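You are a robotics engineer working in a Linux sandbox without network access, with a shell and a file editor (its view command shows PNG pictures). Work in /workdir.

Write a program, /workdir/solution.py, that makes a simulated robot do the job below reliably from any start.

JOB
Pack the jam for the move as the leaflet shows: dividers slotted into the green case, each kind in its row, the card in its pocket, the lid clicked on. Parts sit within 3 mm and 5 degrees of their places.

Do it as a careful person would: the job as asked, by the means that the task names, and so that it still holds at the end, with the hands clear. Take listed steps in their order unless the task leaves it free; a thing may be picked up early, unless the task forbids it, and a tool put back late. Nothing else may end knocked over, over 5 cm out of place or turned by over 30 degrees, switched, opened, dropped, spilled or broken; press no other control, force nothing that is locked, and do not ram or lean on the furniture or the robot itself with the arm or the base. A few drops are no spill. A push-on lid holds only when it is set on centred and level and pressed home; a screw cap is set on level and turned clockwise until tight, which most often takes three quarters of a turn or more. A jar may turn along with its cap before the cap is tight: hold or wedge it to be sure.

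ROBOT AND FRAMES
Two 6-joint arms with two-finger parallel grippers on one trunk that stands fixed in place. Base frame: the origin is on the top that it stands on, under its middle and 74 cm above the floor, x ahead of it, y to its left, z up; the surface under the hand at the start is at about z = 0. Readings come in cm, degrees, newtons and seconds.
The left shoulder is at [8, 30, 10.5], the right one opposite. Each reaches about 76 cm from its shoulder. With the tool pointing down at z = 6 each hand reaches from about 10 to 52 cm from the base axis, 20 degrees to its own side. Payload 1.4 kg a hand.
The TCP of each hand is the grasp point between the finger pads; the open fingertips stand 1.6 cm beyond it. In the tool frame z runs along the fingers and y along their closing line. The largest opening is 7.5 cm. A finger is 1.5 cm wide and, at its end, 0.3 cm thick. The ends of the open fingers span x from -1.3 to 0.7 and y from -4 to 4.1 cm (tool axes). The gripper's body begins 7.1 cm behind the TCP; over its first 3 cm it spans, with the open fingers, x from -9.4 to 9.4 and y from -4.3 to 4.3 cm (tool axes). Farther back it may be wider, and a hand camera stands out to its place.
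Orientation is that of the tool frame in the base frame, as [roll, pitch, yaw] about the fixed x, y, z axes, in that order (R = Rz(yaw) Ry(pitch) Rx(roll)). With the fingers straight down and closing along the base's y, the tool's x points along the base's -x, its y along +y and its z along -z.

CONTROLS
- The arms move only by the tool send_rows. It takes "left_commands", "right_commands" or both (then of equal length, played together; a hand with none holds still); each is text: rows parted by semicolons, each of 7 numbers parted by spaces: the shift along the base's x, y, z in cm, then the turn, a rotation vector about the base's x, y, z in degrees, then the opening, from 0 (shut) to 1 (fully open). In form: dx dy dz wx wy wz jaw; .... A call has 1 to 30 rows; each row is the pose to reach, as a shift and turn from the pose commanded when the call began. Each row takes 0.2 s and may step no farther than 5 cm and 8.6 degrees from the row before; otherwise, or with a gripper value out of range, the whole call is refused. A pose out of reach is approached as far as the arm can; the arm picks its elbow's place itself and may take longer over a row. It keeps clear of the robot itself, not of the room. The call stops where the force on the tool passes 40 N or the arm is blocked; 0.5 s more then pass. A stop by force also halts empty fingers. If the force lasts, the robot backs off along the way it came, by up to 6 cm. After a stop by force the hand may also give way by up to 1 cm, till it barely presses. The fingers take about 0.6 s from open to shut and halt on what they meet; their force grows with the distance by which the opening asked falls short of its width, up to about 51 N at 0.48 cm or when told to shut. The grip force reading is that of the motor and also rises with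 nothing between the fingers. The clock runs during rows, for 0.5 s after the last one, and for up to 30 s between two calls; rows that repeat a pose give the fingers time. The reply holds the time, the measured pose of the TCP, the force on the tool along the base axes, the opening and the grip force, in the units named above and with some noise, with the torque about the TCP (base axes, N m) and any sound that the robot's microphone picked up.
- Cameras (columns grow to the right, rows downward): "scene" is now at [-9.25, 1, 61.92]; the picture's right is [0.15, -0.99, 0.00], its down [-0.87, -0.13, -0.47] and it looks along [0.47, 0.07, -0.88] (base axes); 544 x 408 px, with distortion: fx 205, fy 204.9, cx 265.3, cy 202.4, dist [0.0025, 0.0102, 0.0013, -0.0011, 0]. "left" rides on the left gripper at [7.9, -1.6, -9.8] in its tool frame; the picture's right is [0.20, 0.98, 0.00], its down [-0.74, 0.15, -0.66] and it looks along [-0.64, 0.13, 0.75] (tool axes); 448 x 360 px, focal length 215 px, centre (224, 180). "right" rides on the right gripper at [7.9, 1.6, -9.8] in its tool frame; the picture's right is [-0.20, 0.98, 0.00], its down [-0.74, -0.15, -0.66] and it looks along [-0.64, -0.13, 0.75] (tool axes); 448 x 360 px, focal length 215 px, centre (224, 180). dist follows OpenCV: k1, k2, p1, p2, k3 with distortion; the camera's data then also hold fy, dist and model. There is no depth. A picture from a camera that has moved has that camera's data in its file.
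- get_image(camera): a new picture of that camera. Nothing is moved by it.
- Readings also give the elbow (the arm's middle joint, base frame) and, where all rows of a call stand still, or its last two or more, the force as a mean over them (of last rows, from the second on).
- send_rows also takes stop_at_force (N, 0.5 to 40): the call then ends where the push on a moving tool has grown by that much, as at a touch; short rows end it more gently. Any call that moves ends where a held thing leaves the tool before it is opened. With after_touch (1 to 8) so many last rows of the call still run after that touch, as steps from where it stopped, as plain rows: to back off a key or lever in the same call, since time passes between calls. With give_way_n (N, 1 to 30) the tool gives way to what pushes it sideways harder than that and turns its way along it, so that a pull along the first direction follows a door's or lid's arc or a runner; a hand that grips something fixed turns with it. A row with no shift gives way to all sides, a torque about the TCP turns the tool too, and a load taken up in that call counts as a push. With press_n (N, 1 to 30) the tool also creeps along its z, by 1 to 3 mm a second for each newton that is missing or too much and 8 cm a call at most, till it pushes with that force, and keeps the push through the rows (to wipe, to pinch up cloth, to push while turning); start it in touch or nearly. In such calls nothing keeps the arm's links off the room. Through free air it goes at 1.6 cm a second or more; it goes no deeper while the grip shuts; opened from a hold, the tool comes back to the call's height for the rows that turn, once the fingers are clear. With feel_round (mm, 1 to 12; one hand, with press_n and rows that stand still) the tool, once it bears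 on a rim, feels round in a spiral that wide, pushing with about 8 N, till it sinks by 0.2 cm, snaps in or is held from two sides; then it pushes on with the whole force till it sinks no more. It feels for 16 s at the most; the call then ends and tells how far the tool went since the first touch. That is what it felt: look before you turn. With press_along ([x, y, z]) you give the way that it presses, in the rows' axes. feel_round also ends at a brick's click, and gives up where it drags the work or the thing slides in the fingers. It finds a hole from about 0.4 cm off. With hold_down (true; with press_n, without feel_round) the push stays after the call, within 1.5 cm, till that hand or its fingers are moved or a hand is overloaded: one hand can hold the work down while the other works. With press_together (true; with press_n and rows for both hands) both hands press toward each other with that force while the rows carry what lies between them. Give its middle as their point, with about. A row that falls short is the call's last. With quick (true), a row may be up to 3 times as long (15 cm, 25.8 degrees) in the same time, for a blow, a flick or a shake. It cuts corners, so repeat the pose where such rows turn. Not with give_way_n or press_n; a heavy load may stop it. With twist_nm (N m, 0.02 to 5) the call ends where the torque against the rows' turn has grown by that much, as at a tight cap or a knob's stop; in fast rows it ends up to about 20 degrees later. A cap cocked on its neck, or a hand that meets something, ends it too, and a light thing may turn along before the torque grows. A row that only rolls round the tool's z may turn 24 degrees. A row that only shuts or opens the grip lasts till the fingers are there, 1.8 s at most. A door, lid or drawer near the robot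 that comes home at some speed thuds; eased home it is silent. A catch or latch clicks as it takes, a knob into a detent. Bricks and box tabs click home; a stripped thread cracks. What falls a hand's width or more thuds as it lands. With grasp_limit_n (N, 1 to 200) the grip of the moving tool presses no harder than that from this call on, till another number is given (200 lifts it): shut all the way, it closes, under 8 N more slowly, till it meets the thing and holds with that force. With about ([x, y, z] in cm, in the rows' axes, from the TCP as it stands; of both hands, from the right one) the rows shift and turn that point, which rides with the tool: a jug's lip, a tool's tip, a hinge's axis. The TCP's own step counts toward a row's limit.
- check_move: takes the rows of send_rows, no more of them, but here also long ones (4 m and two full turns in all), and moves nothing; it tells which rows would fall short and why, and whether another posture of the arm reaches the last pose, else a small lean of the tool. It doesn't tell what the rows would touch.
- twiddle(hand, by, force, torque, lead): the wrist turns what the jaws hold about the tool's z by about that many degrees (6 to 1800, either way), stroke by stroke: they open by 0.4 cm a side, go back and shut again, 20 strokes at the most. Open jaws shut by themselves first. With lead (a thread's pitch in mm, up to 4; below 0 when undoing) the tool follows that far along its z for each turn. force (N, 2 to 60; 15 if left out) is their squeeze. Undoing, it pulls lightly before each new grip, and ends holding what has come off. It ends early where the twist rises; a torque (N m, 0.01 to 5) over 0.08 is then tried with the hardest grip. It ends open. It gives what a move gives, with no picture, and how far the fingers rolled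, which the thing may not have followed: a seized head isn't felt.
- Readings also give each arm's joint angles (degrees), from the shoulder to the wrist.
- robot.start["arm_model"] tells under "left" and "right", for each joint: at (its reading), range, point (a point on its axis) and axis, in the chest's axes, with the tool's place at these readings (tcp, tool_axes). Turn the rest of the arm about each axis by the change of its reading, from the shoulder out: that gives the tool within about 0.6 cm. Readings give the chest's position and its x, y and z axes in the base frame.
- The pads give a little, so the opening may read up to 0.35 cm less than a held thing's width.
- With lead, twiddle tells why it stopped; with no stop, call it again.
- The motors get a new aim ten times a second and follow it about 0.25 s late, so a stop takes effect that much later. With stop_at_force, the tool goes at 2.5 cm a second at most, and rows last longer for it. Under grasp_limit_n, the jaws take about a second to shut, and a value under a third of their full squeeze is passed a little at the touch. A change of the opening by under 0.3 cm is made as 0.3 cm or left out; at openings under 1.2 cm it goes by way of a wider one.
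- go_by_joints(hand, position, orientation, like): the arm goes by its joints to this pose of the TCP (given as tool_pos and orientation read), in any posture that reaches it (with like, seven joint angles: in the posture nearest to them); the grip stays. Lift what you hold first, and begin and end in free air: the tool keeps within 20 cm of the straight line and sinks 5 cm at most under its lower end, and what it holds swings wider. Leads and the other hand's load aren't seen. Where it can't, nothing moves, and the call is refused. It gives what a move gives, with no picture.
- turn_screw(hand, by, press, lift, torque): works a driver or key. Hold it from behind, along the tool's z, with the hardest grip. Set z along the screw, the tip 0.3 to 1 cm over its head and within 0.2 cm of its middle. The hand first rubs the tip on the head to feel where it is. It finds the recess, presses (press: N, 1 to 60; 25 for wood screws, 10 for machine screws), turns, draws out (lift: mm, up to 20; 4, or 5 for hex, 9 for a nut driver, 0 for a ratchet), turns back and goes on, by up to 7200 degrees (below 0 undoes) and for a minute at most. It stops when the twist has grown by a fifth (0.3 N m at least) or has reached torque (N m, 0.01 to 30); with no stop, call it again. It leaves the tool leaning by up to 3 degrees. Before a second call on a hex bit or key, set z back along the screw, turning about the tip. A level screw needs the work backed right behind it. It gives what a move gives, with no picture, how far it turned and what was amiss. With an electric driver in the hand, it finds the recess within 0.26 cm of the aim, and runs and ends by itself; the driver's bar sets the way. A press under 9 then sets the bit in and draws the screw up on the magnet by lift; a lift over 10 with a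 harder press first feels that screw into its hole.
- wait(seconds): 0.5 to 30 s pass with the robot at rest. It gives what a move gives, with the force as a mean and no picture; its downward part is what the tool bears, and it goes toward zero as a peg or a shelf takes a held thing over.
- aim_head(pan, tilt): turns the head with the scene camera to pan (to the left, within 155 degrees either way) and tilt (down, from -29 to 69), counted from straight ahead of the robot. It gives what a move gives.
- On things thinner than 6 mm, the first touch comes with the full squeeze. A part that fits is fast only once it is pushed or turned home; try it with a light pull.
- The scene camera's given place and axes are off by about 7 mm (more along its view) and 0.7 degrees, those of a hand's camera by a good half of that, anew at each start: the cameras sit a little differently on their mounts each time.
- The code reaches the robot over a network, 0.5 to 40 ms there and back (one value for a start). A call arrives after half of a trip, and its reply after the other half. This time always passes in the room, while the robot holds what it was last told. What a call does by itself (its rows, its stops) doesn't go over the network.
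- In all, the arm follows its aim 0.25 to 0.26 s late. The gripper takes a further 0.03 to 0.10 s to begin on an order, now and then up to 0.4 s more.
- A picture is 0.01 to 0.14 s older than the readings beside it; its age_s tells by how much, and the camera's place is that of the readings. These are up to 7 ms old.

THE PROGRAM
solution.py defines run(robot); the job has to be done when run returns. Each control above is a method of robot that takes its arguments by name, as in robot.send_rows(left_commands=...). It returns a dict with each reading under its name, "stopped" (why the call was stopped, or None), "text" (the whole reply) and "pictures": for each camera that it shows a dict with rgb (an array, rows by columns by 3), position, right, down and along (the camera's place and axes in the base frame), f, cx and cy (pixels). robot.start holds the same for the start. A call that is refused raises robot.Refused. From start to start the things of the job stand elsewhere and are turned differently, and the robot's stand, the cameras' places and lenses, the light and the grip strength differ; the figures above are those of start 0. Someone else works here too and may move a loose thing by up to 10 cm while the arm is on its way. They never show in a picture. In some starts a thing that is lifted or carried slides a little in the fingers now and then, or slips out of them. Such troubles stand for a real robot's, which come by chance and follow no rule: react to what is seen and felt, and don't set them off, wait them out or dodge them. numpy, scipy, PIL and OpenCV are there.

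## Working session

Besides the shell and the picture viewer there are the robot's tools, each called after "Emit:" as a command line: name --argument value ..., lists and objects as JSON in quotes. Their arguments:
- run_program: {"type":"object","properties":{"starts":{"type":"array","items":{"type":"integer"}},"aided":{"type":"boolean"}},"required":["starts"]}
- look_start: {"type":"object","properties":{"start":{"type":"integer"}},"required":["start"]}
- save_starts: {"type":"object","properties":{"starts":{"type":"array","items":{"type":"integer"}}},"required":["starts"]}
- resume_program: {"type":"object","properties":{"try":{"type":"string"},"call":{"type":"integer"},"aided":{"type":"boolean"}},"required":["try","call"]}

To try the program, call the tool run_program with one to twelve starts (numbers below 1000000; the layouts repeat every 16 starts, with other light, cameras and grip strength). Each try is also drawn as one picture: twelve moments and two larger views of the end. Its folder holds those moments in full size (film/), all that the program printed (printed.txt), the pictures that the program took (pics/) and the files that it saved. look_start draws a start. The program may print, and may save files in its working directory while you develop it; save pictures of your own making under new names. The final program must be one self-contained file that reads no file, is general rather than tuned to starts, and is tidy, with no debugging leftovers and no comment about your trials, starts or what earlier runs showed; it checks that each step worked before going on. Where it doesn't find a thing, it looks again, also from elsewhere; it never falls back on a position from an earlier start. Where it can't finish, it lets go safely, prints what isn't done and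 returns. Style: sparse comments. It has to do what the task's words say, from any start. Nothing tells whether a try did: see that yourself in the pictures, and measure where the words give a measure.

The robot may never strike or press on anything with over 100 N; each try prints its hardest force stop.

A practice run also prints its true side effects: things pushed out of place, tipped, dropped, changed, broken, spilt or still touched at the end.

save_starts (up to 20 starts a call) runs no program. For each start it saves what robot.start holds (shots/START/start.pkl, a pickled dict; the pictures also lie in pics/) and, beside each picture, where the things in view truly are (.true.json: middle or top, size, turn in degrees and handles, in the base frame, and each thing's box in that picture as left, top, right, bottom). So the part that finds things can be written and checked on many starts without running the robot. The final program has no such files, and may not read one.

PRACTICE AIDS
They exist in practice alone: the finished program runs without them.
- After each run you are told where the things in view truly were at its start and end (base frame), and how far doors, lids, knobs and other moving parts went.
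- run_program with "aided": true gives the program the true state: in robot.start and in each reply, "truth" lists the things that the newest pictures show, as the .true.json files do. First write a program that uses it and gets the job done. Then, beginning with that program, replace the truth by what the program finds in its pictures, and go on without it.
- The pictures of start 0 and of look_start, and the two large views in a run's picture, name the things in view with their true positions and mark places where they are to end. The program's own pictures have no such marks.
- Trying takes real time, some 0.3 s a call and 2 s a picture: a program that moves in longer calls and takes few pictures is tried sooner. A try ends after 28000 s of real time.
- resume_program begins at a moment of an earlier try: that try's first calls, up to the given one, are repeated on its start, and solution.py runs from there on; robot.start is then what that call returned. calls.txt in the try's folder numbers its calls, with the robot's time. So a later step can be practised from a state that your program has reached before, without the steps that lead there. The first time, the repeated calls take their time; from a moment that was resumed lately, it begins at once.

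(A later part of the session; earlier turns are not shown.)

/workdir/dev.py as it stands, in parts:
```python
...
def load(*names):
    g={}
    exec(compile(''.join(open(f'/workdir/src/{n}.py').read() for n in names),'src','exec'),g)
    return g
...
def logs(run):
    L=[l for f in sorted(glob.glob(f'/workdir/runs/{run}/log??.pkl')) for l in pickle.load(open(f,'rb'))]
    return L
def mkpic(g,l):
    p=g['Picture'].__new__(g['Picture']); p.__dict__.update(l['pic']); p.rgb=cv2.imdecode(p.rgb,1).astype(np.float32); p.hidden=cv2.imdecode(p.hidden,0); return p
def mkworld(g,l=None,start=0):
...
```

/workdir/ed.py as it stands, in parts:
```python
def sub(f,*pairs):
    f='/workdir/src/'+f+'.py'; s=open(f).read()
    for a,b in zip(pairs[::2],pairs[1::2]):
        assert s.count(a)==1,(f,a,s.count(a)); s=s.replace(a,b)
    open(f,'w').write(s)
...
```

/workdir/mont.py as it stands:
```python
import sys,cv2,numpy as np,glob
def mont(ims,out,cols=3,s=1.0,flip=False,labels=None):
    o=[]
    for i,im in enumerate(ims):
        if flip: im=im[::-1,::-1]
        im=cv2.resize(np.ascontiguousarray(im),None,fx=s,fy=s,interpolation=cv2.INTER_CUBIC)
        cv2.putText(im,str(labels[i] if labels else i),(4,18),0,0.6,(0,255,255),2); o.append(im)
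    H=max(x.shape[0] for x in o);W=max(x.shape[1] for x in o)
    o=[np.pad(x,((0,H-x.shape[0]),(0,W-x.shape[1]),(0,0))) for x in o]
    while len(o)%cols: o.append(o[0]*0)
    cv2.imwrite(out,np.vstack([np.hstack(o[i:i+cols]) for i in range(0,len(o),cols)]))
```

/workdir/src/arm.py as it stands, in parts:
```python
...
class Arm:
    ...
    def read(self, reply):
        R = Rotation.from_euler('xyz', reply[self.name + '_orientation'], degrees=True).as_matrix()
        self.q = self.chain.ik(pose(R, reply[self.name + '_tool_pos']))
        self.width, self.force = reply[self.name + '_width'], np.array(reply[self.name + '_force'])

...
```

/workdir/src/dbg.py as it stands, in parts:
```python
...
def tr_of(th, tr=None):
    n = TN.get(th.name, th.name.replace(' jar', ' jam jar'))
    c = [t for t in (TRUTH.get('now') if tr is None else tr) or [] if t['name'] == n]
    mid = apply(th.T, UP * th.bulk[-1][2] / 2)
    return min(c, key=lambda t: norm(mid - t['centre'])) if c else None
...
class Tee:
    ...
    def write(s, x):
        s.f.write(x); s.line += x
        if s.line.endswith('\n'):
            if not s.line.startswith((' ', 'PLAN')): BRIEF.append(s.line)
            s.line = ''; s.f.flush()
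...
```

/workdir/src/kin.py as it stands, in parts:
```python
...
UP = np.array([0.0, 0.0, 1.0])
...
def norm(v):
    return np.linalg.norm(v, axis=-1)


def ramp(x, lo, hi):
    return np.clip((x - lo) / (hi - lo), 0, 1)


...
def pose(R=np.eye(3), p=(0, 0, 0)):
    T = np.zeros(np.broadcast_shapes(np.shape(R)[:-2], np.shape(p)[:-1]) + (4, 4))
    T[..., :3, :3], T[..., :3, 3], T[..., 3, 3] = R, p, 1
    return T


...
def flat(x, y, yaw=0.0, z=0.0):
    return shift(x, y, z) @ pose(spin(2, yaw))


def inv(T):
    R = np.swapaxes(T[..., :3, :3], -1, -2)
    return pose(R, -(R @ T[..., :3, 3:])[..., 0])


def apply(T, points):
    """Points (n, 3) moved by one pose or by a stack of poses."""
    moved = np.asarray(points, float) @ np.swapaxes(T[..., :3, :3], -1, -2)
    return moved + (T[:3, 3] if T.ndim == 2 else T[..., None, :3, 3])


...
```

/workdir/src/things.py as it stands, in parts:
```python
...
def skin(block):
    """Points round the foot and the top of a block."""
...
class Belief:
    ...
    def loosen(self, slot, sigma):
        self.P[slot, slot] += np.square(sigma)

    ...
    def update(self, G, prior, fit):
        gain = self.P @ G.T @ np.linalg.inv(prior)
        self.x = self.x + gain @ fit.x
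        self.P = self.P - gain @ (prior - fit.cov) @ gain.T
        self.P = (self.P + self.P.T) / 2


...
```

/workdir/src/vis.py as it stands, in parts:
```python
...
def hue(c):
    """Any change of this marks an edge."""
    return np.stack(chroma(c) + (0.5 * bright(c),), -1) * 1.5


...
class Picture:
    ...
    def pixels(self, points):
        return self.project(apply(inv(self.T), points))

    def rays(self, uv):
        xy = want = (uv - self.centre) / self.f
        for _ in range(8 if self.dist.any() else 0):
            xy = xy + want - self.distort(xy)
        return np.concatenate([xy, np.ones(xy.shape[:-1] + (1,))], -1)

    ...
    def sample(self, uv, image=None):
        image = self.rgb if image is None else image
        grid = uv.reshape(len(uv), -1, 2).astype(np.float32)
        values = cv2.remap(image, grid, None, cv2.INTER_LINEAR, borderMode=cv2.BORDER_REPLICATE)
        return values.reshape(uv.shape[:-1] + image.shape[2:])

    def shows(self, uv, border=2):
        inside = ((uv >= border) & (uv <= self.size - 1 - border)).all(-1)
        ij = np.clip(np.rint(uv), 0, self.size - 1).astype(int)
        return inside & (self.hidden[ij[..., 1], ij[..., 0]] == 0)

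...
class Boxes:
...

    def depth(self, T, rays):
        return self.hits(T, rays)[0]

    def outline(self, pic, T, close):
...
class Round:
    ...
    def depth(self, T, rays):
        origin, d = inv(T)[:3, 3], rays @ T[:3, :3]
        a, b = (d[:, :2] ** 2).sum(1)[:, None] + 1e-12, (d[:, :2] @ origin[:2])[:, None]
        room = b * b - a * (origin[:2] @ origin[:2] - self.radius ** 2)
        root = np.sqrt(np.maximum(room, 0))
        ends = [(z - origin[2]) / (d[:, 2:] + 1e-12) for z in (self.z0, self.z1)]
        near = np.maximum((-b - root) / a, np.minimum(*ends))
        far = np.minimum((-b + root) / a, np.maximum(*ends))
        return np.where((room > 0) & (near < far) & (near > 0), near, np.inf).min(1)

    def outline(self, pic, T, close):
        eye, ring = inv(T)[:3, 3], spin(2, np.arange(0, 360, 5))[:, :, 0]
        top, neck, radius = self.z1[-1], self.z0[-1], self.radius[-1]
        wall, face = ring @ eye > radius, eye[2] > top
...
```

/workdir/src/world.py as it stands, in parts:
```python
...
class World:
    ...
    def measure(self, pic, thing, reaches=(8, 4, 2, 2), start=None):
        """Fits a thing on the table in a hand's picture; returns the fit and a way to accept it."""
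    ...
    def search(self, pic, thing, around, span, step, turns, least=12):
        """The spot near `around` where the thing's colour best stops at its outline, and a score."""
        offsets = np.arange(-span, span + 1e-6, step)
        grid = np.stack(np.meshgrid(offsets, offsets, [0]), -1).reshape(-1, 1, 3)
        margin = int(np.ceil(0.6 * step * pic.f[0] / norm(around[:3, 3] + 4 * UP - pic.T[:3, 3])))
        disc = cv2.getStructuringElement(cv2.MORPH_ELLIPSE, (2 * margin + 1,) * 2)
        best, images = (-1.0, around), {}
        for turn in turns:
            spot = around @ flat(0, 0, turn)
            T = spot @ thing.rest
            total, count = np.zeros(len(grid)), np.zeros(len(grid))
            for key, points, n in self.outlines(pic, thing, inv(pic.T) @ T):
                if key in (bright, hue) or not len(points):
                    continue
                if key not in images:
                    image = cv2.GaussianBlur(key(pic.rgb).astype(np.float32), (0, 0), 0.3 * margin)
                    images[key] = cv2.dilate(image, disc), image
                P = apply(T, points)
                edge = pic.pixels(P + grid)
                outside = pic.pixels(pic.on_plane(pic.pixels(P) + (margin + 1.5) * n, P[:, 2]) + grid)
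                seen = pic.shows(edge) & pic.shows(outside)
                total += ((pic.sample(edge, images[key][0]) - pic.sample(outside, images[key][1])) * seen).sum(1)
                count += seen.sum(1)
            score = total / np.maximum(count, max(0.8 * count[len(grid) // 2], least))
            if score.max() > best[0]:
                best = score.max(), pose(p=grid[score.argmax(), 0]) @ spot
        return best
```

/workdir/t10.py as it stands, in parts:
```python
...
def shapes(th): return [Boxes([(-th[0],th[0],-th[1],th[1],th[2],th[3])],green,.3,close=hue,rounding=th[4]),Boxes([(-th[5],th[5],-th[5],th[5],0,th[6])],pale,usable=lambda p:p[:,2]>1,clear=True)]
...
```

```bash
cd /workdir && cat src/job.py
```

```text
# ---------------------------------------------------------------- handling

class Grips:
    """The ways to hold one kind of thing from above; the fingers close along its y."""

    def __init__(self, height, width, opening, weight, offset=0.0, best_lean=0.0, step=180):
        self.point, self.width, self.opening = np.array([-offset, 0, height]), width, opening
        self.release, self.weight = max(width + 0.7, 1.4), weight
        self.leans = np.arange(-15, 36, 5)
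        self.tool = pose(spin(1, -self.leans) @ DOWN, self.point) @ pose(p=-PAD)
        self.cost = ((self.leans - best_lean) / 20) ** 2
        self.turns = flat(0, 0, np.arange(0, 360, step))


GRIPS = {**dict.fromkeys(('white divider', 'blue divider'), Grips(3.3, 0.3, 2.0, 0.2, 1.3, -5)),
         **dict.fromkeys(KINDS, Grips(6.3, 4.5, 6.2, 1.25, 0, 5, 15)),
         'card': Grips(6.0, 0.3, 2.0, 0.1, -2.0, -8), 'lid': Grips(4.5, 1.6, 4.0, 1.8)}


class Site:
    """A place for a thing: it goes in from the height `clear` and meets its seat's mouth at `entry`."""

    def __init__(self, carrier, local, entry=0.0, clear=JAR_TOP, lead=0.0):
        self.carrier, self.local, self.entry, self.clear = carrier, local, entry, clear
        self.seat = local[2, 3] if carrier else 0.0
        self.lead, self.thing = np.array([0, lead]), None

    @property
    def T(self):
        return self.carrier.T @ self.local if self.carrier else self.local


class Packer(World):
    VIEWS = [(0, 14, 0, 0), (-3, 13, 5, 60), (-2, 12, 0, 100), (-6, 16, 25, 0),
             (4, 13, -15, 0), (-3, 13, 5, -60), (-2, 12, 0, -100)]

    # Getting to know the arms

    def view(self, arm, thing, back, height, lean, turn):
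        """Joint angles from which the hand's camera sees a thing, as near to the wish as they can be."""
        away = thing.xy - arm.chain.base[:2]
        bearing = np.degrees(np.arctan2(away[1], away[0]))
        for pull in range(0, 30, 3):
            T = flat(*thing.xy, bearing) @ flat(-pull, 0, turn * max(1 - pull / 25, 0.2))
            q, more = arm.solve_leaning(T @ pose(spin(1, -lean) @ DOWN, (-back, 0, height)), np.zeros(3), 5)
            if more < 25 and arm.clearance(q) > 3.5:
                return q
        raise Trouble('the %s hand cannot get a view of the %s' % (arm.name, thing.name))

    def calibrate(self, arm):
        """Learns the arm's errors from views of the case."""
        seen = 0
        for wish in self.VIEWS:
            arm.travel(self.view(arm, self.case, *wish))
            pic = arm.look()
            if arm.calibrated:
                fit, accept = self.measure(pic, self.case, (12, 6, 3, 2, 2))
            else:
                start = self.search(pic, self.case, self.case.T, 6, 0.5, range(-12, 13, 3))[1]
                fit, accept = self.measure(pic, self.case, (20, 12, 6, 3, 2, 2), start)
            if fit.share > 0.5 and fit.count > 35:
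                accept()
                self.turn_to_pocket(self.pocket_evidence(pic))
                arm.calibrated, seen = True, seen + 1
        arm.park()
        return seen

    # Planning

    def rate(self, arm, thing, T, upright, clear, width):
        """Cost of each turn and grip for a thing at T that must rise upright, then to `clear`."""
        grips = GRIPS[thing.name]
        tool = T[..., None, None, :, :] @ grips.turns[:, None] @ grips.tool
        q = arm.solve(tool)
        margin = np.minimum(arm.chain.margin(q), arm.chain.margin(arm.solve(shift(z=upright) @ tool)))
        cost, ok = np.full(margin.shape, np.inf), margin > 2
        if ok.any():
            lean = arm.solve_leaning(shift(z=clear) @ tool[ok], PAD, 3)[1]
            room = self.working_room(arm, thing, q[ok], width)
            cost[ok] = (4 / margin[ok] + (lean / 15) ** 2 + np.where(room > 0, 0.3 / (room + 0.1), np.inf)
                        + (q[ok][:, 5] / 90) ** 2 * 0.5 + (q[ok][:, 4] / 30) ** 2)
        return cost

    def working_room(self, arm, thing, q, width):
        others = [a for a in self.arms if a is not arm]
        poses = [a.q for a in others]
        for a in others:
            a.q = a.parking()
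        room = arm.clearance(q, width, [thing, self.case])
        for a, before in zip(others, poses):
            a.q = before
        return room

    def opening(self, thing):
        grips = GRIPS[thing.name]
        return grips.release if thing.carrier is self.case else grips.opening

    def rate_pick(self, arm, thing, T=None):
        upright = {self.rack: 1.8, self.case: RIM}.get(thing.carrier, 0.6)
        return self.rate(arm, thing, thing.T if T is None else T, upright, 6, self.opening(thing))

    def rate_put(self, arm, thing, site):
        return self.rate(arm, thing, site.T, site.entry + 0.6 - site.seat, site.clear + 1 - site.seat,
                         GRIPS[thing.name].release)

    def plan(self, things, sites):
        """The cheapest (cost, arm, thing, site, turn, grip) that takes a thing straight to a site."""
        plans = []
        for arm in self.arms:
            puts = [self.rate_put(arm, things[0], site).min(0) for site in sites]
            for thing in things:
                picks = self.rate_pick(arm, thing) + GRIPS[thing.name].cost
                for site, put in zip(sites, puts):
                    cost = picks + put
                    plans.append((cost.min(), arm, thing, site) + np.unravel_index(cost.argmin(), cost.shape))
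        return min(plans, key=lambda plan: plan[0])

    def relay(self, things, sites):
        """A free spot on the table from which a thing can be taken on to a site, with its plan."""
        grips, plans = GRIPS[things[0].name], []
        x, y = np.meshgrid(np.arange(12, 42, 3), np.arange(-36, 37, 3))
        yaws = [0] if things[0].name in KINDS else range(0, 180, 30)
        spots = np.concatenate([flat(x.ravel(), y.ravel(), yaw) for yaw in yaws])
        for thing in things:
            room = self.room(apply(spots, thing.skin) * [1, 1, 0] + UP * 2.1, [thing]).min(-1)
            free = spots[(room > 2) & (self.room(spots[:, :3, 3] + UP * 2.1, [thing]) > 2)]
            if not len(free):
                continue
            there = [self.rate_pick(arm, thing, free).min(1) + grips.cost for arm in self.arms]
            onward = np.min([(cost + self.rate_put(arm, thing, site).min(0)).min(1)
                             for arm, cost in zip(self.arms, there) for site in sites], 0)
            for arm, put in zip(self.arms, there):
                cost = self.rate_pick(arm, thing) + (put + onward[:, None])[:, None]
                spot, turn, grip = np.unravel_index(cost.argmin(), cost.shape)
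                plans.append((cost.min(), arm, thing, Site(None, free[spot]), turn, grip))
        return min(plans, key=lambda plan: plan[0], default=(np.inf,))

    # Looking

    def sight(self, pic, thing, span=0.0):
        """Corrects the place of a thing on the table, and the arm's errors, from a hand's picture."""
        start = None
        if span:
            turns = [0] if thing.name in KINDS else range(-6, 7, 3)
            start = self.search(pic, thing, thing.T, span, 0.3, turns)[1]
        fit, accept = self.measure(pic, thing, start=start)
        good = fit.share > 0.45 and fit.count > 15
        if good:
            accept()
        return good

    def follow_up(self, arm, thing, span=0.0):
        """Looks at a thing that may have been shifted a little; returns the picture."""
        pic = arm.look()
        self.belief.loosen(thing.slot, (0.03, 0.03, 0.1))
        if not self.sight(pic, thing, span):
            self.belief.loosen(thing.slot, (1, 1, 3))
            if not self.sight(pic, thing, 2.4):
                raise Lost(thing)
        return pic

    def check_load(self, arm, pic, first=False):
        """Makes sure of the thing in the hand, and notices where it has slid in the fingers."""
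        thing, point = arm.held, GRIPS[arm.held.name].point
        near, local = self.refit(pic, thing, point, (0.15, 0.03, 0.1, 0.15, 0.4, 0.15))
        wide, slid = self.refit(pic, thing, point, (0.6, 0.03, 0.8, 0.15, 6, 0.15), (24, 14, 8, 4, 2, 2))
        far = norm(apply(slid, thing.skin) - apply(thing.local, thing.skin)).max()
        if wide.share > 0.5 and (far > 0.6 or wide.share > near.share + 0.15):
            thing.local = slid
        elif near.share < 0.3:
            if arm.width < 0.08:
                raise Lost(arm.drop(), 'slipped out of the fingers')
        elif first:
            thing.local = local

    def misfit(self, arm, thing, site):
        """How a thing that stands in its seat is off, and how well it is seen there."""
        pic = self.follow_up(arm, self.case)
        carrier, local = thing.carrier, thing.local
        thing.ride(self.case, site.local)
        sigma = (0.3, 0.3, 0.001, 0.1, 0.1, 0.1) if thing in self.jars else (0.1, 0.1, 0.2, 1.5, 1, 0.5)
        fit = self.refit(pic, thing, np.zeros(3), sigma, (12, 6, 3, 2, 2))[0]
        thing.ride(carrier, local)
        return fit.x, fit.share

    # Taking and setting down

    def make_way(self, arm):
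        for other in self.arms:
            if other is not arm:
                other.park()

    def hover(self, arm, T, pivot):
        q, lean = arm.solve_leaning(T, pivot, 3)
        if np.isinf(lean):
            raise Trouble('the %s arm cannot reach' % arm.name)
        arm.travel(q)

    def rise(self, arm, height, pivot=PAD):
        """Straight up until `pivot` is at a height."""
        T = arm.T
        arm.line(shift(z=max(height - apply(T, pivot)[2], 0)) @ T, pivot)

    def approach(self, arm, thing, turn, grip):
        grips, base = GRIPS[thing.name], thing.carrier or thing
        self.make_way(arm)
        arm.open_to(self.opening(thing))
        tool = thing.T @ grips.turns[turn] @ grips.tool[grip]
        self.hover(arm, shift(z=max(4.0, 10.3 - tool[2, 3])) @ tool, PAD)
        pic = self.follow_up(arm, base, 2.4)
        for jar in self.jars:
            if jar is not thing and jar.known and not jar.carrier and norm(jar.xy - thing.xy) < 13:
                self.sight(pic, jar, 1.2)

    def take(self, arm, thing, turn, grip):
        grips, base = GRIPS[thing.name], thing.carrier or thing

        def tool(z=0.0):
            return shift(z=z) @ thing.T @ grips.turns[turn] @ grips.tool[grip]

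        arm.line(tool(2.3), PAD)
        self.follow_up(arm, base)
        arm.settle(tool(2.3), PAD, 0.25, 2)
        arm.line(tool(), PAD, 1.0)
        self.follow_up(arm, base)
        if arm.settle(tool(), PAD, 0.15, 2) > 0.6:
            raise Trouble('the fingers do not get down to the %s' % thing.name)
        local, bottom = inv(arm.T) @ thing.T @ grips.turns[turn], thing.bottom
        arm.open_to(0)
        if abs(arm.width - grips.width) > 0.6 or arm.width < 0.08:
            arm.open_to(self.opening(thing))
            raise Lost(thing, 'was missed by the fingers')
        # The pads centre the thing and square it up.
        pitch = np.degrees(np.arctan2(-local[0, 2], -local[2, 2]))
        thing.ride(arm, pose(spin(1, pitch) @ DOWN, apply(local, grips.point) * [1, 0, 1]) @ pose(p=-grips.point))
        arm.held, arm.held_width, arm.lift = thing, arm.width, grips.weight
        if base is self.case:
            arm.line(shift(z=RIM + 0.5 - bottom) @ arm.T, thing.local[:3, 3], 1.0)
        self.rise(arm, 8.0, thing.local[:3, 3])
        self.check_load(arm, arm.look(), True)

    def put(self, arm, site):
        thing = arm.held
        cost = self.rate_put(arm, thing, site)[:, self.grip_of(thing)]
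        if np.isinf(cost.min()):
            raise Trouble('the %s cannot be set down as it is held' % thing.name)
        turn = GRIPS[thing.name].turns[cost.argmin()]

        def at(z, aside=site.lead):
            """The tool's pose and pivot that hold the thing's foot at height z over the site."""
            T = shift(z=z - site.seat) @ site.T @ shift(*aside) @ turn @ inv(thing.local)
            return T, thing.local[:3, 3]

        self.make_way(arm)
        self.hover(arm, *at(max(site.clear + 1, 8)))
        if site.carrier:
            self.insert(arm, site, at)
        if thing is self.lid and site.carrier:
            self.press_lid(arm)
        else:
            self.set_down(arm, site, at)
        self.let_go(arm, site)

    def insert(self, arm, site, at):
        """Lines the load up over its seat and feels it in, a little aside where it catches."""
        thing = arm.held

        def look():
            self.check_load(arm, self.follow_up(arm, self.case))

        look()
        arm.settle(*at(site.clear + 0.8), 0.4, 2)
        for aside in site.lead + [(0, 0), (0, 0), (0, -0.15), (0.15, 0), (-0.15, 0), (0, 0.2), (0.3, 0), (-0.3, 0)]:
            arm.line(*at(site.entry + 0.6, aside), 1.0)
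            for _ in range(2):
                look()
                arm.settle(*at(site.entry + 0.6, aside), 0.06 if thing in self.plates else 0.1)
            z = max(site.entry - 1.2, site.seat + 0.2)
            arm.line(*at(z, aside), 0.5)
            if thing.T[2, 3] > (z + site.entry) / 2:
                continue
            if thing is not self.lid:
                arm.line(*at(site.seat + 0.4), 1.0)
            if thing.T[2, 3] < site.seat + 1.1:
                return look()
        raise Trouble('the %s does not go in' % thing.name)

    def set_down(self, arm, site, at):
        """Lowers the load onto its seat; a jar is set down again until it stands in the middle."""
        thing, aside = arm.held, np.zeros(2)
        centred = thing in self.jars and site.carrier
        for _ in range(4):
            arm.lift = GRIPS[thing.name].weight
            arm.line(*at(site.seat + 0.4, aside), 1.0)
            arm.settle(*at(site.seat + 0.3, aside), 0.08 if centred else 0.3, 2)
            arm.lift = 0.0
            arm.line(*at(site.seat - 0.2, aside), 0.5)
            if not centred:
                return
            off, share = self.misfit(arm, thing, site)
            if share < 0.4 or norm(off[:2]) < 0.13:
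                return
            aside = np.clip(aside - 0.8 * off[:2], -0.5, 0.5)

    def grip_of(self, thing):
        lean = np.degrees(np.arctan2(-thing.local[0, 2], -thing.local[2, 2]))
        return np.abs(GRIPS[thing.name].leans - lean).argmin()

    def let_go(self, arm, site):
        thing, grips = arm.held, GRIPS[arm.held.name]
        arm.held, arm.lift = None, 0.0
        arm.open_to(grips.release)
        if site.carrier:
            thing.ride(site.carrier, site.local)
        else:
            thing.stand(site.T, (0.3, 0.3, 1))
        self.rise(arm, max(10.0, apply(thing.T, grips.point)[2] + 3))
        if site.carrier:
            off, share = self.misfit(arm, thing, site)
            thing.ride(site.carrier, site.local @ twist(off))
            if share < 0.35:
                raise Lost(thing, 'is not seen in its place')
            if norm(off[:3]) > 0.24 and thing in self.jars:
                return
        site.thing = thing

    def press_lid(self, arm):
        """Presses harder and harder until the lid snaps on, then tries it with a light pull."""
        self.heard, force = '', 0.0
        arm.lift, arm.bias = 0.0, np.zeros(6)
        rest = np.tile(arm.solve(shift(z=LID_SEAT + 0.1 - self.lid.T[2, 3]) @ arm.T), (5, 1))
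        while force < 36 and 'snap' not in self.heard:
            if arm.send(rest, -np.linspace(force, force + 4, 5)):
                force = 0.0
                break
            force += 4
        arm.send(rest, np.linspace(-force, 0, 5))
        height = self.lid.T[2, 3]
        arm.send(rest, np.linspace(2, 5, 5))
        held = self.lid.T[2, 3] - height < 0.45
        arm.send(rest)
        if not held:
            raise Trouble('the lid does not click on')

    # The job

    def bring(self, things, sites):
        """Takes one of the things one step toward one of the sites."""
        for arm in self.arms:
            if arm.held:
                grip = self.grip_of(arm.held)
                return self.put(arm, min(sites, key=lambda s: self.rate_put(arm, arm.held, s)[:, grip].min()))
        plan = self.plan(things, sites)
        if plan[0] > 9 and not things[0].carrier:
            self.look_around()
            plan = min(self.plan(things, sites), self.relay(things, sites), key=lambda p: p[0])
        if np.isinf(plan[0]):
            raise Trouble('no arm can bring the %s' % things[0].name)
        _, arm, thing, site, turn, grip = plan
        self.approach(arm, thing, turn, grip)
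        self.take(arm, thing, turn, grip)
        self.put(arm, site)

    def steps(self):
        case, plates = self.case, self.plates
        places = [flat(0, CELL / 2), flat(0, -CELL / 2), flat(CELL / 2, 0, 90), flat(-CELL / 2, 0, 90)]
        for plate, place in zip(plates, places):
            yield [plate], [Site(case, place @ shift(z=FLOOR), RIM, RIM)]
        yield plates[4:], [Site(case, flat(0, POCKET, 0, FLOOR), 3.1, RIM, -0.12)]
        for name, row in zip(KINDS, (CELL, 0, -CELL)):
            yield ([jar for jar in self.jars if jar.name == name],
                   [Site(case, flat(x, row, 0, FLOOR), RIM, FLOOR + JAR_TOP) for x in (-CELL, 0, CELL)])
        yield [self.lid], [Site(case, flat(0, 0, 0, LID_SEAT), RIM + 0.3, FLOOR + JAR_TOP)]

    def prepare(self):
        for arm in self.arms:
            arm.calibrate_camera()
        before = self.scene_pictures()
        self.find_leaflet(before)
        self.find_case(before)
        for arm in self.arms:
            arm.park()
        for arm in self.arms:
            self.calibrate(arm)
        pictures = self.scene_pictures()
        self.head = self.calibrate_head(pictures)
        for pic in before + pictures:
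            pic.T = pic.T @ self.head
        self.find_leaflet(pictures)
        self.survey(before + pictures)

    def look_around(self):
        """Finds everything anew; what the parked arms hide is sought with the arms elsewhere."""
        pictures = []
        for bearing in (100, 45):
            for arm in self.arms:
                self.rise(arm, 9.0, arm.held.local[:3, 3] if arm.held else PAD)
                arm.park(bearing)
            pictures += self.scene_pictures()
            self.find_case(pictures)
            self.survey(pictures)
            if all(thing.known for thing in self.things if thing is not self.rack):
                break

    def pack(self):
        for things, sites in self.steps():
            troubles = 0
            for site in sites:
                site.thing = next((t for t in things if t.carrier is self.case and norm(t.xy - site.T[:2, 3]) < 1), None)
            while not all(site.thing for site in sites):
                try:
                    loose = [t for t in things if t.known and all(site.thing is not t for site in sites)]
                    if not loose:
                        raise Trouble('the %s is not found' % things[0].name)
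                    self.bring([t for t in loose if t.carrier is self.case] or loose,
                               [site for site in sites if not site.thing])
                except Trouble as trouble:
                    print('TROUBLE', trouble)
                    troubles += 1
                    if troubles > 2:
                        raise
                    self.look_around()
        for arm in self.arms:
            arm.park()


def run(robot):
    Packer(robot).pack()
```

```bash
cd /workdir && cat src/dbg.py src/ex6.py dev.py ed.py show.py crop.py; cat t17.py; ls runs
```

```text
import sys, pickle, time, traceback, functools
np.set_printoptions(precision=2, suppress=True, linewidth=190)
LOG, TRUTH, T0 = [], {}, time.time()
TN = {'case': 'jam case', 'rack': 'slotted block', 'lid': 'clear lid', 'card': 'fragile card'}
def truth_pose(t):
    T = flat(*t['centre'][:2], t['yaw'], t['foot_top_z'][0])
    return T @ shift(0, .6) if t['name'] == 'jam case' else T
def tr_of(th, tr=None):
    n = TN.get(th.name, th.name.replace(' jar', ' jam jar'))
    c = [t for t in (TRUTH.get('now') if tr is None else tr) or [] if t['name'] == n]
    mid = apply(th.T, UP * th.bulk[-1][2] / 2)
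    return min(c, key=lambda t: norm(mid - t['centre'])) if c else None
def rel(w, th):
    """true - believed middle of a thing, relative to the case, in the case's axes; yaw error; true tilt"""
    t, c = tr_of(th), tr_of(w.case) or TRUTH.get('case')
    if not t or not c: return ''
    TRUTH['case'] = c
    C = truth_pose(c); mid = apply(th.T, UP * th.bulk[-1][2] / 2)
    e = apply(inv(C), t['centre']) - apply(inv(w.case.T), mid)
    y = wrap(t['yaw'] - c['yaw'] - heading(th.T) + heading(w.case.T), 180) if 'jar' not in th.name else 0
    return ' | true %s err %s yaw %.1f tilt %.1f/%.1f' % (apply(inv(C), t['centre']), e, y, t['tilt'], tilt(th.T))
class Spy:
    def __init__(s, r): s.r, s.start, s.n, s.clock = r, r.start, 0, 0
    def __getattr__(s, k):
        def call(**a):
            s.n += 1; rep = getattr(s.r, k)(**a); s.clock = rep.get('clock', s.clock)
            if k == 'get_image': TRUTH['now'] = rep.get('truth')
            for l in rep.get('text', '').split('\n'):
                if 'sound' in l or 'heard' in l or 'click' in l: print('HEARD', s.n, l, rep['right_force'], rep['left_force'])
            if rep.get('stopped'): print('STOP', s.n, rep['stopped'][:110])
            return rep
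        return call
def state(w):
    return dict(things=[(t.known, t.T, t.carrier.name if t.carrier else None, t.local, t.fallen) for t in w.things], leaflet=w.leaflet,
                arms=[(a.q, a.width, a.mount, a.slack) for a in w.arms], x=w.belief.x.copy())
def hook(cls, name, after=None, before=None):
    f = getattr(cls, name)
    def g(*a, **k):
        if before: before(*a, **k)
        r = f(*a, **k)
        if after: after(r, *a, **k)
        return r
    setattr(cls, name, g)
def keep(w, pic, tag):
    pic.n = w.robot.n
    LOG.append(dict(tag=tag, n=w.robot.n, pic={k: (cv2.imencode('.png', v.astype(np.uint8))[1] if k in ('rgb', 'hidden') else v.copy()) for k, v in vars(pic).items() if k not in ('arm', 'n')}, truth=TRUTH.get('now'), state=state(w)))
    if len(LOG) % 50 == 0: flush()
def flush():
    i = (len(LOG) - 1) // 50; pickle.dump(LOG[50 * i:], open('log%02d.pkl' % i, 'wb'))
    if len(LOG) % 50 == 0:
        for l in LOG: l['pic'] = None
OUT, BRIEF = sys.stdout, []
class Tee:
    f, line = open('debug.txt', 'w'), ''
    def write(s, x):
        s.f.write(x); s.line += x
        if s.line.endswith('\n'):
            if not s.line.startswith((' ', 'PLAN')): BRIEF.append(s.line)
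            s.line = ''; s.f.flush()
    def flush(s): pass
def save(w):
    def pack(o): return {k: ('@', (w.things + w.arms).index(v)) if isinstance(v, (Thing, Arm)) else v for k, v in vars(o).items() if k not in ('world', 'belief', 'chain', 'shapes', 'robot', 'arms', 'things', 'plates', 'jars')}
    pickle.dump(dict(objs=[pack(o) for o in w.things + w.arms + [w, w.belief]], model=w.robot.start['arm_model']), open('ckpt_%d.pkl' % w.robot.n, 'wb'))
def restore(robot, run, n):
    d = pickle.load(open('/workdir/runs/%s/ckpt_%d.pkl' % (run, n), 'rb')); s = Spy(robot); s.start = dict(robot.start, arm_model=d['model']); s.n = n
    if 'left_tool_pos' not in s.start: s.start.update(robot.wait(seconds=0.5)); s.n += 1
    w = Packer(s); all_ = w.things + w.arms
    for o, v in zip(all_ + [w, w.belief], d['objs']):
        for k, x in v.items(): setattr(o, k, all_[x[1]] if isinstance(x, tuple) and len(x) == 2 and isinstance(x[0], str) else x)
    return w
def debug_run(robot, body, resume=None):
    sys.stdout = Tee()
    hook(Arm, 'look', lambda r, a: keep(a.world, r, a.name))
    hook(World, 'mask_arms', lambda r, w, p: keep(w, p, 'scene'))
    hook(World, 'measure', lambda r, w, p, t, *a, **k: print('  %d see %s %s %s %.2f/%d' % (p.n, t.name, r[0].x[:6], r[0].x[6:], r[0].share, r[0].count)))
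    hook(World, 'refit', lambda r, w, p, t, *a, **k: print('  %d refit %s %s %.2f/%d z %.2f%s' % (p.n, t.name, r[0].x, r[0].share, r[0].count, t.T[2, 3], rel(w, t))))
    hook(Arm, 'settle', lambda r, a, *x, **k: print('  settle %.2f lift %.2f' % (r, a.lift - a.give(a.q)[1:4] @ (a.q - a.command + a.give(a.q) * 0)[1:4] / (a.give(a.q)[1:4] ** 2).sum()), a.bias[:3]))
    hook(Packer, 'plan', lambda r, w, *a: print('PLAN %.1f %s %s %s t=%.0f/%.0f' % (r[0], r[1].name, r[2].name, r[4:], w.robot.clock, time.time() - T0)))
    hook(World, 'seek', lambda r, w, p, t: print(' SEEK %s %.2f' % (t.name, r), t.known, t.fallen, w.belief.x[t.slot]))
    hook(Packer, 'relay', lambda r, w, *a: print('RELAY', r[0], r[3].T[:2, 3] if len(r) > 1 else ''))
    hook(Packer, 'put', None, lambda w, a, s: print(' PUT', w.robot.n, 'width', a.width))
    hook(Packer, 'bring', None, lambda w, *a: (save(w), print(' CKPT', w.robot.n)))
    hook(Packer, 'look_around', None, lambda w, *a: (save(w), print(' CKPT', w.robot.n)))
    hook(Packer, 'misfit', lambda r, w, a, t, s: print(' MISFIT' if a.held else ' DONE', t.name, r[0], '%.2f' % r[1], rel(w, t)))
    hook(Arm, 'drop', lambda r, a: print('DROP', a.world.robot.n, a.name, r.name, r.T[:3, 3], 'pad', apply(a.T, PAD)), lambda a: print('drop from', a.held.T[:3, 3]))
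    w = restore(robot, *resume) if resume else Packer(Spy(robot))
    try: body(w)
    except Exception: print(traceback.format_exc()[-900:])
    finally:
        flush(); sys.stdout = OUT; print(''.join(BRIEF)[-1500:])
        print('END t=%.0f/%.0f' % (w.robot.clock, time.time() - T0))
def final(w):
    tr = TRUTH.get('now') or []; c = [t for t in tr if t['name'] == 'jam case']
    if not c: return
    out = ''
    for t in tr:
        if t['name'] in ('jam case', 'slotted block', 'jam leaflet'): continue
        p = apply(inv(truth_pose(c[0])), t['centre'])
        if 'jar' in t['name']: want = np.round(p / CELL) * CELL * [1, 0, 0] + [0, {'c': CELL, 'p': 0, 'f': -CELL}[t['name'][0]], 3.8]
        else: want = {'w': [0, np.sign(p[1]) * 2.95, 2.6], 'b': [np.sign(p[0]) * 2.95, 0, 2.6], 'f': [0, -10.3, 3.8], 'c': [0, 0, 7.2]}[t['name'][0]]
        e = norm(p - want); out += ' %s%.0f' % (t['name'][0] + ('j' if 'jar' in t['name'] else ''), e * 100) + ('/%d' % t['tilt'] if t['tilt'] > 1 else '')
    print('FINAL', out)
def report(r, w, pictures):
    tr = [t for l in LOG if l['tag'] == 'scene' for t in l['truth'] or []]
    out = ''
    for th in [w.case, w.lid, w.plates[0]] + w.jars:
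        t = tr_of(th, tr)
        if t: out += ' %.1f/%s' % (norm(truth_pose(t)[:2, 3] - th.xy), '%.0f' % wrap(t['yaw'] - heading(th.T), 360 if th is w.case else 180) if 'jar' not in th.name else th.fallen * 'F') if th.known else ' --'
    print('SURVEY', w.pocket.round(), out, 'leaflet', np.array(w.leaflet[:2]), [t['centre'][:2] for t in tr if 'leaflet' in t['name']][:1])
def body(w):
    hook(World, 'survey', report)
    try:
        w.prepare(); w.pack()
    finally:
        w.scene_pictures(); final(w)
def run(robot): debug_run(robot, body)
import pickle, json, glob, sys, numpy as np, cv2
from mont import mont
np.set_printoptions(precision=2,suppress=True,linewidth=170)
def load(*names):
    g={}
    exec(compile(''.join(open(f'/workdir/src/{n}.py').read() for n in names),'src','exec'),g)
    return g
def gam(x,g=0.7): return (255*(np.clip(x,0,255)/255.)**g).astype(np.uint8)
def canvas(pic,s=2): return cv2.resize(gam(pic.rgb[:,:,::-1]),None,fx=s,fy=s,interpolation=cv2.INTER_CUBIC)
def dots(im,uv,col,s=2,r=1):
    for p in np.asarray(uv).reshape(-1,2):
        if np.abs(p).max()<5000: cv2.circle(im,tuple(np.rint(((p+0.5)*s-0.5)*16).astype(int)),int(r*16),col,-1,cv2.LINE_AA,4)
def logs(run):
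    L=[l for f in sorted(glob.glob(f'/workdir/runs/{run}/log??.pkl')) for l in pickle.load(open(f,'rb'))]
    return L
def mkpic(g,l):
    p=g['Picture'].__new__(g['Picture']); p.__dict__.update(l['pic']); p.rgb=cv2.imdecode(p.rgb,1).astype(np.float32); p.hidden=cv2.imdecode(p.hidden,0); return p
def mkworld(g,l=None,start=0):
    class Rb: pass
    Rb.start=pickle.load(open(f'/workdir/shots/{start}/start.pkl','rb')); w=g['Packer'](Rb())
    if l:
        s=l['state']; w.belief.x=s['x'].copy(); w.leaflet=s['leaflet']; by={'case':w.case,'rack':w.rack,'left':w.arms[0],'right':w.arms[1],None:None}
        for a,(q,wd,m,sl) in zip(w.arms,s['arms']): a.q,a.width,a.mount,a.slack=q,wd,m,sl
        for t,(k,T,c,loc,*fl) in zip(w.things,s["things"]):
            t.known,t.seen,t.carrier,t.local,t.fallen=k,k,by[c],loc,bool(fl and fl[0])
            if c in('left','right'): by[c].held=t
    return w
def sub(f,*pairs):
    f='/workdir/src/'+f+'.py'; s=open(f).read()
    for a,b in zip(pairs[::2],pairs[1::2]):
        assert s.count(a)==1,(f,a,s.count(a)); s=s.replace(a,b)
    open(f,'w').write(s)
def cut(f,a,b,new):
    f='/workdir/src/'+f+'.py'; s=open(f).read(); assert s.count(a)==1,(a,s.count(a)); i=s.index(a); j=s.index(b,i+len(a)) if b else len(s)
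    open(f,'w').write(s[:i]+new+s[j:])
from dev import *
g=load('kin','vis','things','arm','world','survey','job','dbg'); globals().update(g)
ims=[];lab=[]
for a in sys.argv[1:]:
    r,ns=a.split(':'); L=logs(r)
    for n in map(int,ns.split(',')):
        l=min(L,key=lambda l:abs(l['n']-n)); w=mkworld(g,l); p=mkpic(g,l); im=canvas(p,1.25)
        for th in w.present():
            if th is not w.rack and apply(inv(p.T),th.T[:3,3])[2]>3 and (l['tag']=='scene' or norm(th.xy-p.T[:2,3])<22):
                for s in th.shapes:
                    for k,P,N in s.outline(p,inv(p.T)@th.T,True)[:1]: dots(im,p.pixels(apply(th.T,P[::2])),(255,0,255) if th.name!='fig jar' else (0,255,255),1.25,.8)
        ims.append(im if l['tag']=='scene' else im[:360]); lab.append(f"{r[4:]} {l['n']}")
mont(ims,'v/a.png',3,1,labels=lab)
# crop.py run x,y,z key tag S n...  : crops round a point with the key image
from dev import *
g=load('kin','vis','things','arm','world','survey','job','dbg'); globals().update(g)
ims=[];lab=[]
for a in sys.argv[1:]:
    r,P,key,S,ns=a.split(':'); P=np.array(eval(P),float); S=int(S); L=logs(r)
    for l in ([l for l in L if l['tag']=='scene'][:int(ns[1:])] if ns[0]=='s' else [min(L,key=lambda l:abs(l['n']-int(n))) for n in ns.split(',')]):
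        p=mkpic(g,l); u,v=p.pixels(P).astype(int)
        if not(0<u<p.size[0] and 0<v<p.size[1]): continue
        cut=lambda im:np.pad(im,((199,199),(199,199))+((0,0),)*(im.ndim-2),mode='edge')[v+199-S:v+199+S,u+199-S:u+199+S]
        c=cut(p.rgb); k=np.dstack([g[key](c)*255]*3); k[...,2]=np.maximum(k[...,2],cut(p.hidden)*90)
        ims.append(np.vstack([cv2.resize(x.astype(np.uint8),(170,170),interpolation=cv2.INTER_CUBIC) for x in (c[:,:,::-1],k)])); lab.append(l['n']); print(l['n'],c[S,S].astype(int),end=' ')
mont(ims,'v/a.png',9,1,labels=lab)
# survey on the logged six pictures; then re-surveys
from dev import *
import time
g=load('kin','vis','things','arm','world','survey','job','dbg'); globals().update(g)
for r in sys.argv[1:]:
    L=[l for l in logs(r) if l['tag']=='scene']; LOG[:]=L[:6]
    w=mkworld(g,L[5]); P=[mkpic(g,l) for l in L[:6]]; head=w.calibrate_head(P[3:])
    for p in P: p.T=p.T@head
    t0=time.time(); w.find_leaflet(P[3:]); w.survey(P); print(r,'%.0fs'%(time.time()-t0),end=' '); report(0,w,P)
003_start6
004_start6
005_start0
005_start5
005_start7
005_start9
008_start12
008_start6
009_start12
010_start14
011_start0
011_start9
012_start0
012_start12
013_start0
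013_start3
014_start3
015_start1
015_start2
015_start3
015_start4
015_start5
015_start6
017_start2
017_start9
```

```bash
cd /workdir; ls shots; ls runs/017_start9 | head -30; cat runs/015_start3/printed.txt | tail -30
```

```text
0
1
10
11
12
13
14
15
16
17
18
19
2
20
21
22
23
24
25
26
27
28
29
3
30
31
32
33
34
35
36
37
38
39
4
40
41
42
43
44
45
46
47
48
49
5
50
51
52
53
54
55
6
7
8
9
calls.txt
ckpt_112.pkl
ckpt_136.pkl
ckpt_169.pkl
ckpt_244.pkl
ckpt_272.pkl
ckpt_302.pkl
ckpt_361.pkl
ckpt_381.pkl
ckpt_436.pkl
ckpt_473.pkl
ckpt_504.pkl
ckpt_530.pkl
ckpt_563.pkl
ckpt_583.pkl
ckpt_59.pkl
ckpt_85.pkl
debug.txt
film
film.png
log00.pkl
log01.pkl
log02.pkl
log03.pkl
log04.pkl
pics
printed.txt
solution.py
SURVEY [0.55 0.63] [  7. -54. -47. -41.]  1.2/1 1.3/1 1.4/1 1.2/1.00 2.1/1.00 1.9/0.93 1.1/1.00 1.6/0.99 1.9/0.96 0.7/1.00 0.7/1.00 1.2/1.00
HEARD 509 heard: snap [-0.4, -1.8, 24.5] [0.0, 0.5, 0.9]

END t=659/889
```

View /workdir/start0/pics/000_scene.png

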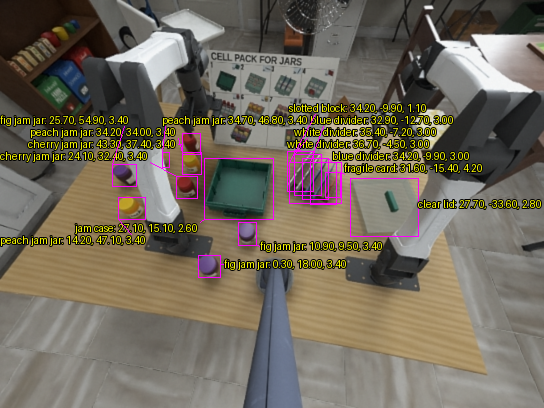

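```bash
cd /workdir && cat > t18.py <<'E'
from dev import *
g=load('kin','vis','things','arm','world','survey','job','dbg'); globals().update(g)
L=logs('015_start6')
for l in L:
    if l['n']>385: print(l['n'],l['tag'],[(t['name'],t['centre'],t['yaw'],t['tilt']) for t in l['truth'] or [] if t['tilt']>20 and 'jar' in t['name']])
E
python t18.py | head -30; python crop.py 015_start6:40.9,10.6,2.5:red:24:408,410,412 015_start6:40.9,10.6,2.5:purple:24:408,410,412
```

```text
389 left []
392 left []
394 left []
396 left []
399 left []
402 left [('fig jam jar', [40.9, 10.6, 2.5], 127.0, 90)]
408 scene [('fig jam jar', [40.9, 10.6, 2.5], 127.0, 90)]
410 scene [('fig jam jar', [40.9, 10.6, 2.5], 127.0, 90)]
412 scene [('fig jam jar', [40.9, 10.6, 2.5], 127.0, 90)]
418 scene [('fig jam jar', [40.9, 10.6, 2.5], 127.0, 90)]
420 scene [('fig jam jar', [40.9, 10.6, 2.5], 127.0, 90)]
422 scene [('fig jam jar', [40.9, 10.6, 2.5], 127.0, 90)]
426 left [('fig jam jar', [40.9, 10.6, 2.5], 127.0, 90)]
433 scene [('fig jam jar', [40.9, 10.6, 2.5], 127.0, 90)]
435 scene [('fig jam jar', [40.9, 10.6, 2.5], 127.0, 90)]
437 scene [('fig jam jar', [40.9, 10.6, 2.5], 127.0, 90)]
443 scene [('fig jam jar', [40.9, 10.6, 2.5], 127.0, 90)]
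445 scene [('fig jam jar', [40.9, 10.6, 2.5], 127.0, 90)]
447 scene [('fig jam jar', [40.9, 10.6, 2.5], 127.0, 90)]
451 left [('fig jam jar', [40.9, 10.6, 2.5], 127.0, 90)]
408 [157 139 138] 410 [107  86  83] 412 [65 44 44] 408 [157 139 138] 410 [107  86  83] 412 [65 44 44] 
```

View /workdir/v/a.png

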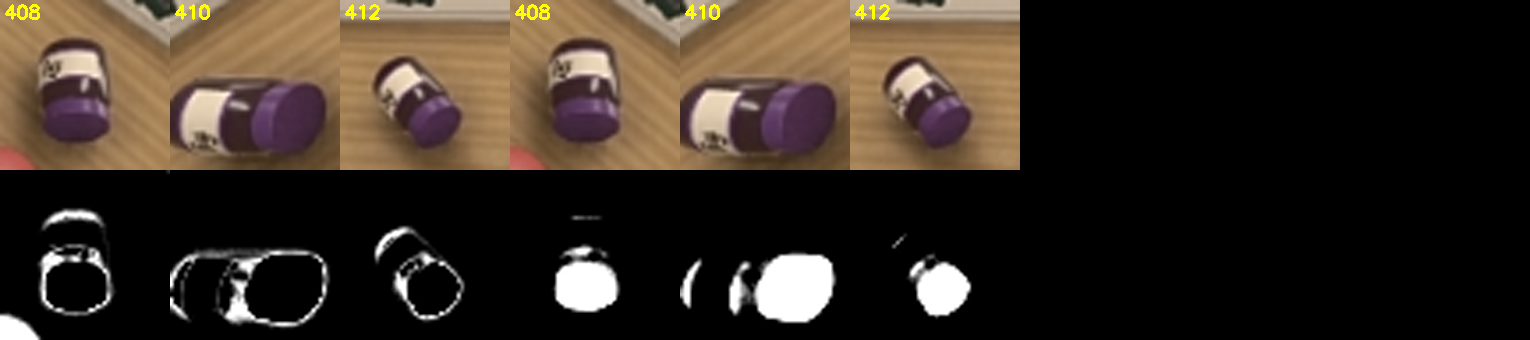

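```bash
cd /workdir && cp -r src old/src_018 && cat > e1.py <<'E'
from ed import *
sub('vis','''    def depth(self, T, rays):
        origin, d = inv(T)[:3, 3], rays @ T[:3, :3]
        a, b = (d[:, :2] ** 2)''','''    def depths(self, T, rays):
        origin, d = inv(T)[:3, 3], rays @ T[:3, :3]
        a, b = (d[:, :2] ** 2)''','''near, np.inf).min(1)
''','''near, np.inf)

    def depth(self, T, rays):
        return self.depths(T, rays).min(1)
''')
sub('world','''        offsets = np.arange(-span, span + 1e-6, step)
        grid = np.stack(np.meshgrid(offsets, offsets, [0]), -1).reshape(-1, 1, 3)
        margin =''','''        offsets = np.arange(-span, span + 1e-6, step)
        grid = np.stack(np.meshgrid(offsets, offsets, [0]), -1).reshape(-1, 1, 3)
        if thing in self.jars:
            return self.match(pic, thing, around, grid, turns if thing.fallen else [0])
        margin =''')
s=open('/workdir/src/world.py').read()
s+='''
    def match(self, pic, jar, around, grid, turns):
        """As search, by areas: the cap has its colour, and the body stands out from the table."""
        window = np.stack(np.meshgrid(*[np.linspace(-5.2, 5.2, 27)] * 2, [0]), -1).reshape(-1, 3)
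        eye = apply(around @ jar.rest, jar.middle) - pic.T[:3, 3]
        window = window @ Rotation.align_vectors([eye], [UP])[0].as_matrix().T
        uv = pic.pixels(pic.T[:3, 3] + eye + 2 * window)
        if pic.shows(uv).sum() < 30:
            return 0.0, around
        table = np.median(hue(pic.sample(uv[pic.shows(uv), None])), 0)
        image = np.dstack([jar.shapes[0].key(pic.rgb), ramp(norm(hue(pic.rgb) - table), 0.2, 0.45)]).astype(np.float32)
        best = (-1.0, around)
        for turn in turns:
            T = around @ flat(0, 0, turn) @ jar.rest
            points = apply(T, jar.middle) + window
            depths = jar.shapes[0].depths(inv(pic.T) @ T, pic.rays(pic.pixels(points)))
            cap, whole = depths[:, 1] < depths[:, 0], np.isfinite(depths.min(1))
            about = cv2.dilate(whole.reshape(27, 27).astype(np.uint8), np.ones((5, 5))).ravel() > whole
            parts = np.stack([cap, whole & ~cap, about], 1) * 1.0
            uv = pic.pixels(points + grid)
            seen = pic.shows(uv)
            colour, odd = (np.moveaxis(pic.sample(uv, image), -1, 0) * seen) @ parts / np.maximum(seen @ parts, 0.6 * parts.sum(0) + 1)
            score = np.minimum(colour[:, 0], 0.5 * (colour @ [1, -0.3, -1] + odd @ [0, 1, -0.7]))
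            if score.max() > best[0]:
                best = score.max(), pose(p=grid[score.argmax(), 0]) @ around @ flat(0, 0, turn)
        return best
'''
open('/workdir/src/world.py','w').write(s)
E
python e1.py; cat > t19.py <<'E'
# area match of jars in logged hand pictures
from dev import *
import time
g=load('kin','vis','things','arm','world','survey','job','dbg'); globals().update(g)
rng=np.random.default_rng(0); R=[]
for r in sys.argv[1:]:
    L=[l for l in logs(r) if l['tag']!='scene']
    for l in L[::2]:
        w=mkworld(g,l); p=mkpic(g,l)
        for j in w.jars:
            if not j.known or j.carrier or norm(j.xy-p.T[:2,3])>22: continue
            uv=p.pixels(apply(j.T,j.skin[12:]+UP))
            if p.shows(uv).mean()<0.7: continue
            t=tr_of(j,l['truth'])
            if not t or norm(j.xy-t['centre'][:2])>3 or t['tilt']>10: continue
            p.arm=w.arms[l['tag']=='right']; w.belief.P=np.eye(len(w.belief.x))*1e-4; w.belief.loosen(j.slot,(.8,.8,1))
            f,_=w.measure(p,j,(12,8,4,2,2)); ref=j.xy+f.x[6:8]
            t0=time.time(); s,sp=w.search(p,j,flat(*(ref+rng.uniform(-1.5,1.5,2))),2.4,.3,[0]); dt=time.time()-t0
            f2,_=w.measure(p,j,start=sp)
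            R.append((r[2:]+':%d'%l['n'],j.name[0],s,norm(sp[:2,3]-ref),f.share,f2.share,norm(j.xy+f2.x[6:8]-ref),dt))
for k in 'cpf':
    A=np.array([x[2:] for x in R if x[1]==k]); print(k,len(A)); print(np.percentile(A,[0,5,50,95,100],axis=0))
for x in R:
    if x[2]<.5 or x[3]>.6 or x[5]<.45: print(x[0],x[1],np.array(x[2:7]))
E
python t19.py 017_start2 015_start2 015_start6 017_start9 015_start4 2>&1 | tail -60
```

```text
c 26
[[0.55 0.06 0.28 0.34 0.   0.02]
 [0.59 0.08 0.33 0.53 0.   0.02]
 [0.7  0.3  0.89 0.9  0.   0.03]
 [0.78 1.08 0.96 0.97 0.83 0.03]
 [0.79 1.45 0.97 0.97 1.33 0.03]]
p 28
[[0.65 0.08 0.14 0.36 0.   0.02]
 [0.66 0.08 0.16 0.56 0.   0.02]
 [0.8  0.24 0.92 0.95 0.   0.03]
 [0.83 1.46 0.98 0.99 1.27 0.03]
 [0.86 1.67 0.99 0.99 1.66 0.04]]
f 56
[[0.52 0.04 0.24 0.25 0.   0.02]
 [0.6  0.05 0.29 0.68 0.   0.02]
 [0.76 0.23 0.92 0.92 0.   0.03]
 [0.86 1.72 0.96 0.96 1.81 0.03]
 [0.89 1.93 0.98 0.98 2.55 0.03]]
7_start2:284 f [0.63 1.86 0.9  0.25 1.07]
7_start2:289 f [0.82 0.63 0.9  0.9  0.  ]
7_start2:297 f [0.57 0.61 0.94 0.94 0.  ]
5_start2:71 f [0.7  1.83 0.32 0.93 1.78]
5_start2:77 f [0.52 1.36 0.28 0.9  2.01]
5_start2:84 f [0.57 1.69 0.27 0.91 1.92]
5_start2:228 c [0.61 1.45 0.28 0.92 1.33]
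5_start2:228 f [0.67 1.93 0.3  0.9  2.55]
5_start2:228 f [0.66 1.2  0.24 0.63 1.06]
5_start2:290 p [0.67 1.66 0.14 0.36 1.66]
5_start2:316 p [0.69 1.67 0.14 0.47 1.39]
5_start6:235 p [0.69 0.97 0.33 0.99 0.94]
5_start6:239 p [0.71 1.08 0.35 0.98 1.06]
5_start6:277 p [0.77 1.   0.2  0.96 0.74]
7_start9:224 c [0.67 0.17 0.32 0.34 0.04]
5_start4:217 f [0.74 0.75 0.96 0.96 0.  ]
5_start4:246 c [0.65 1.26 0.36 0.97 1.09]
5_start4:434 f [0.7  0.39 0.41 0.39 0.  ]
```

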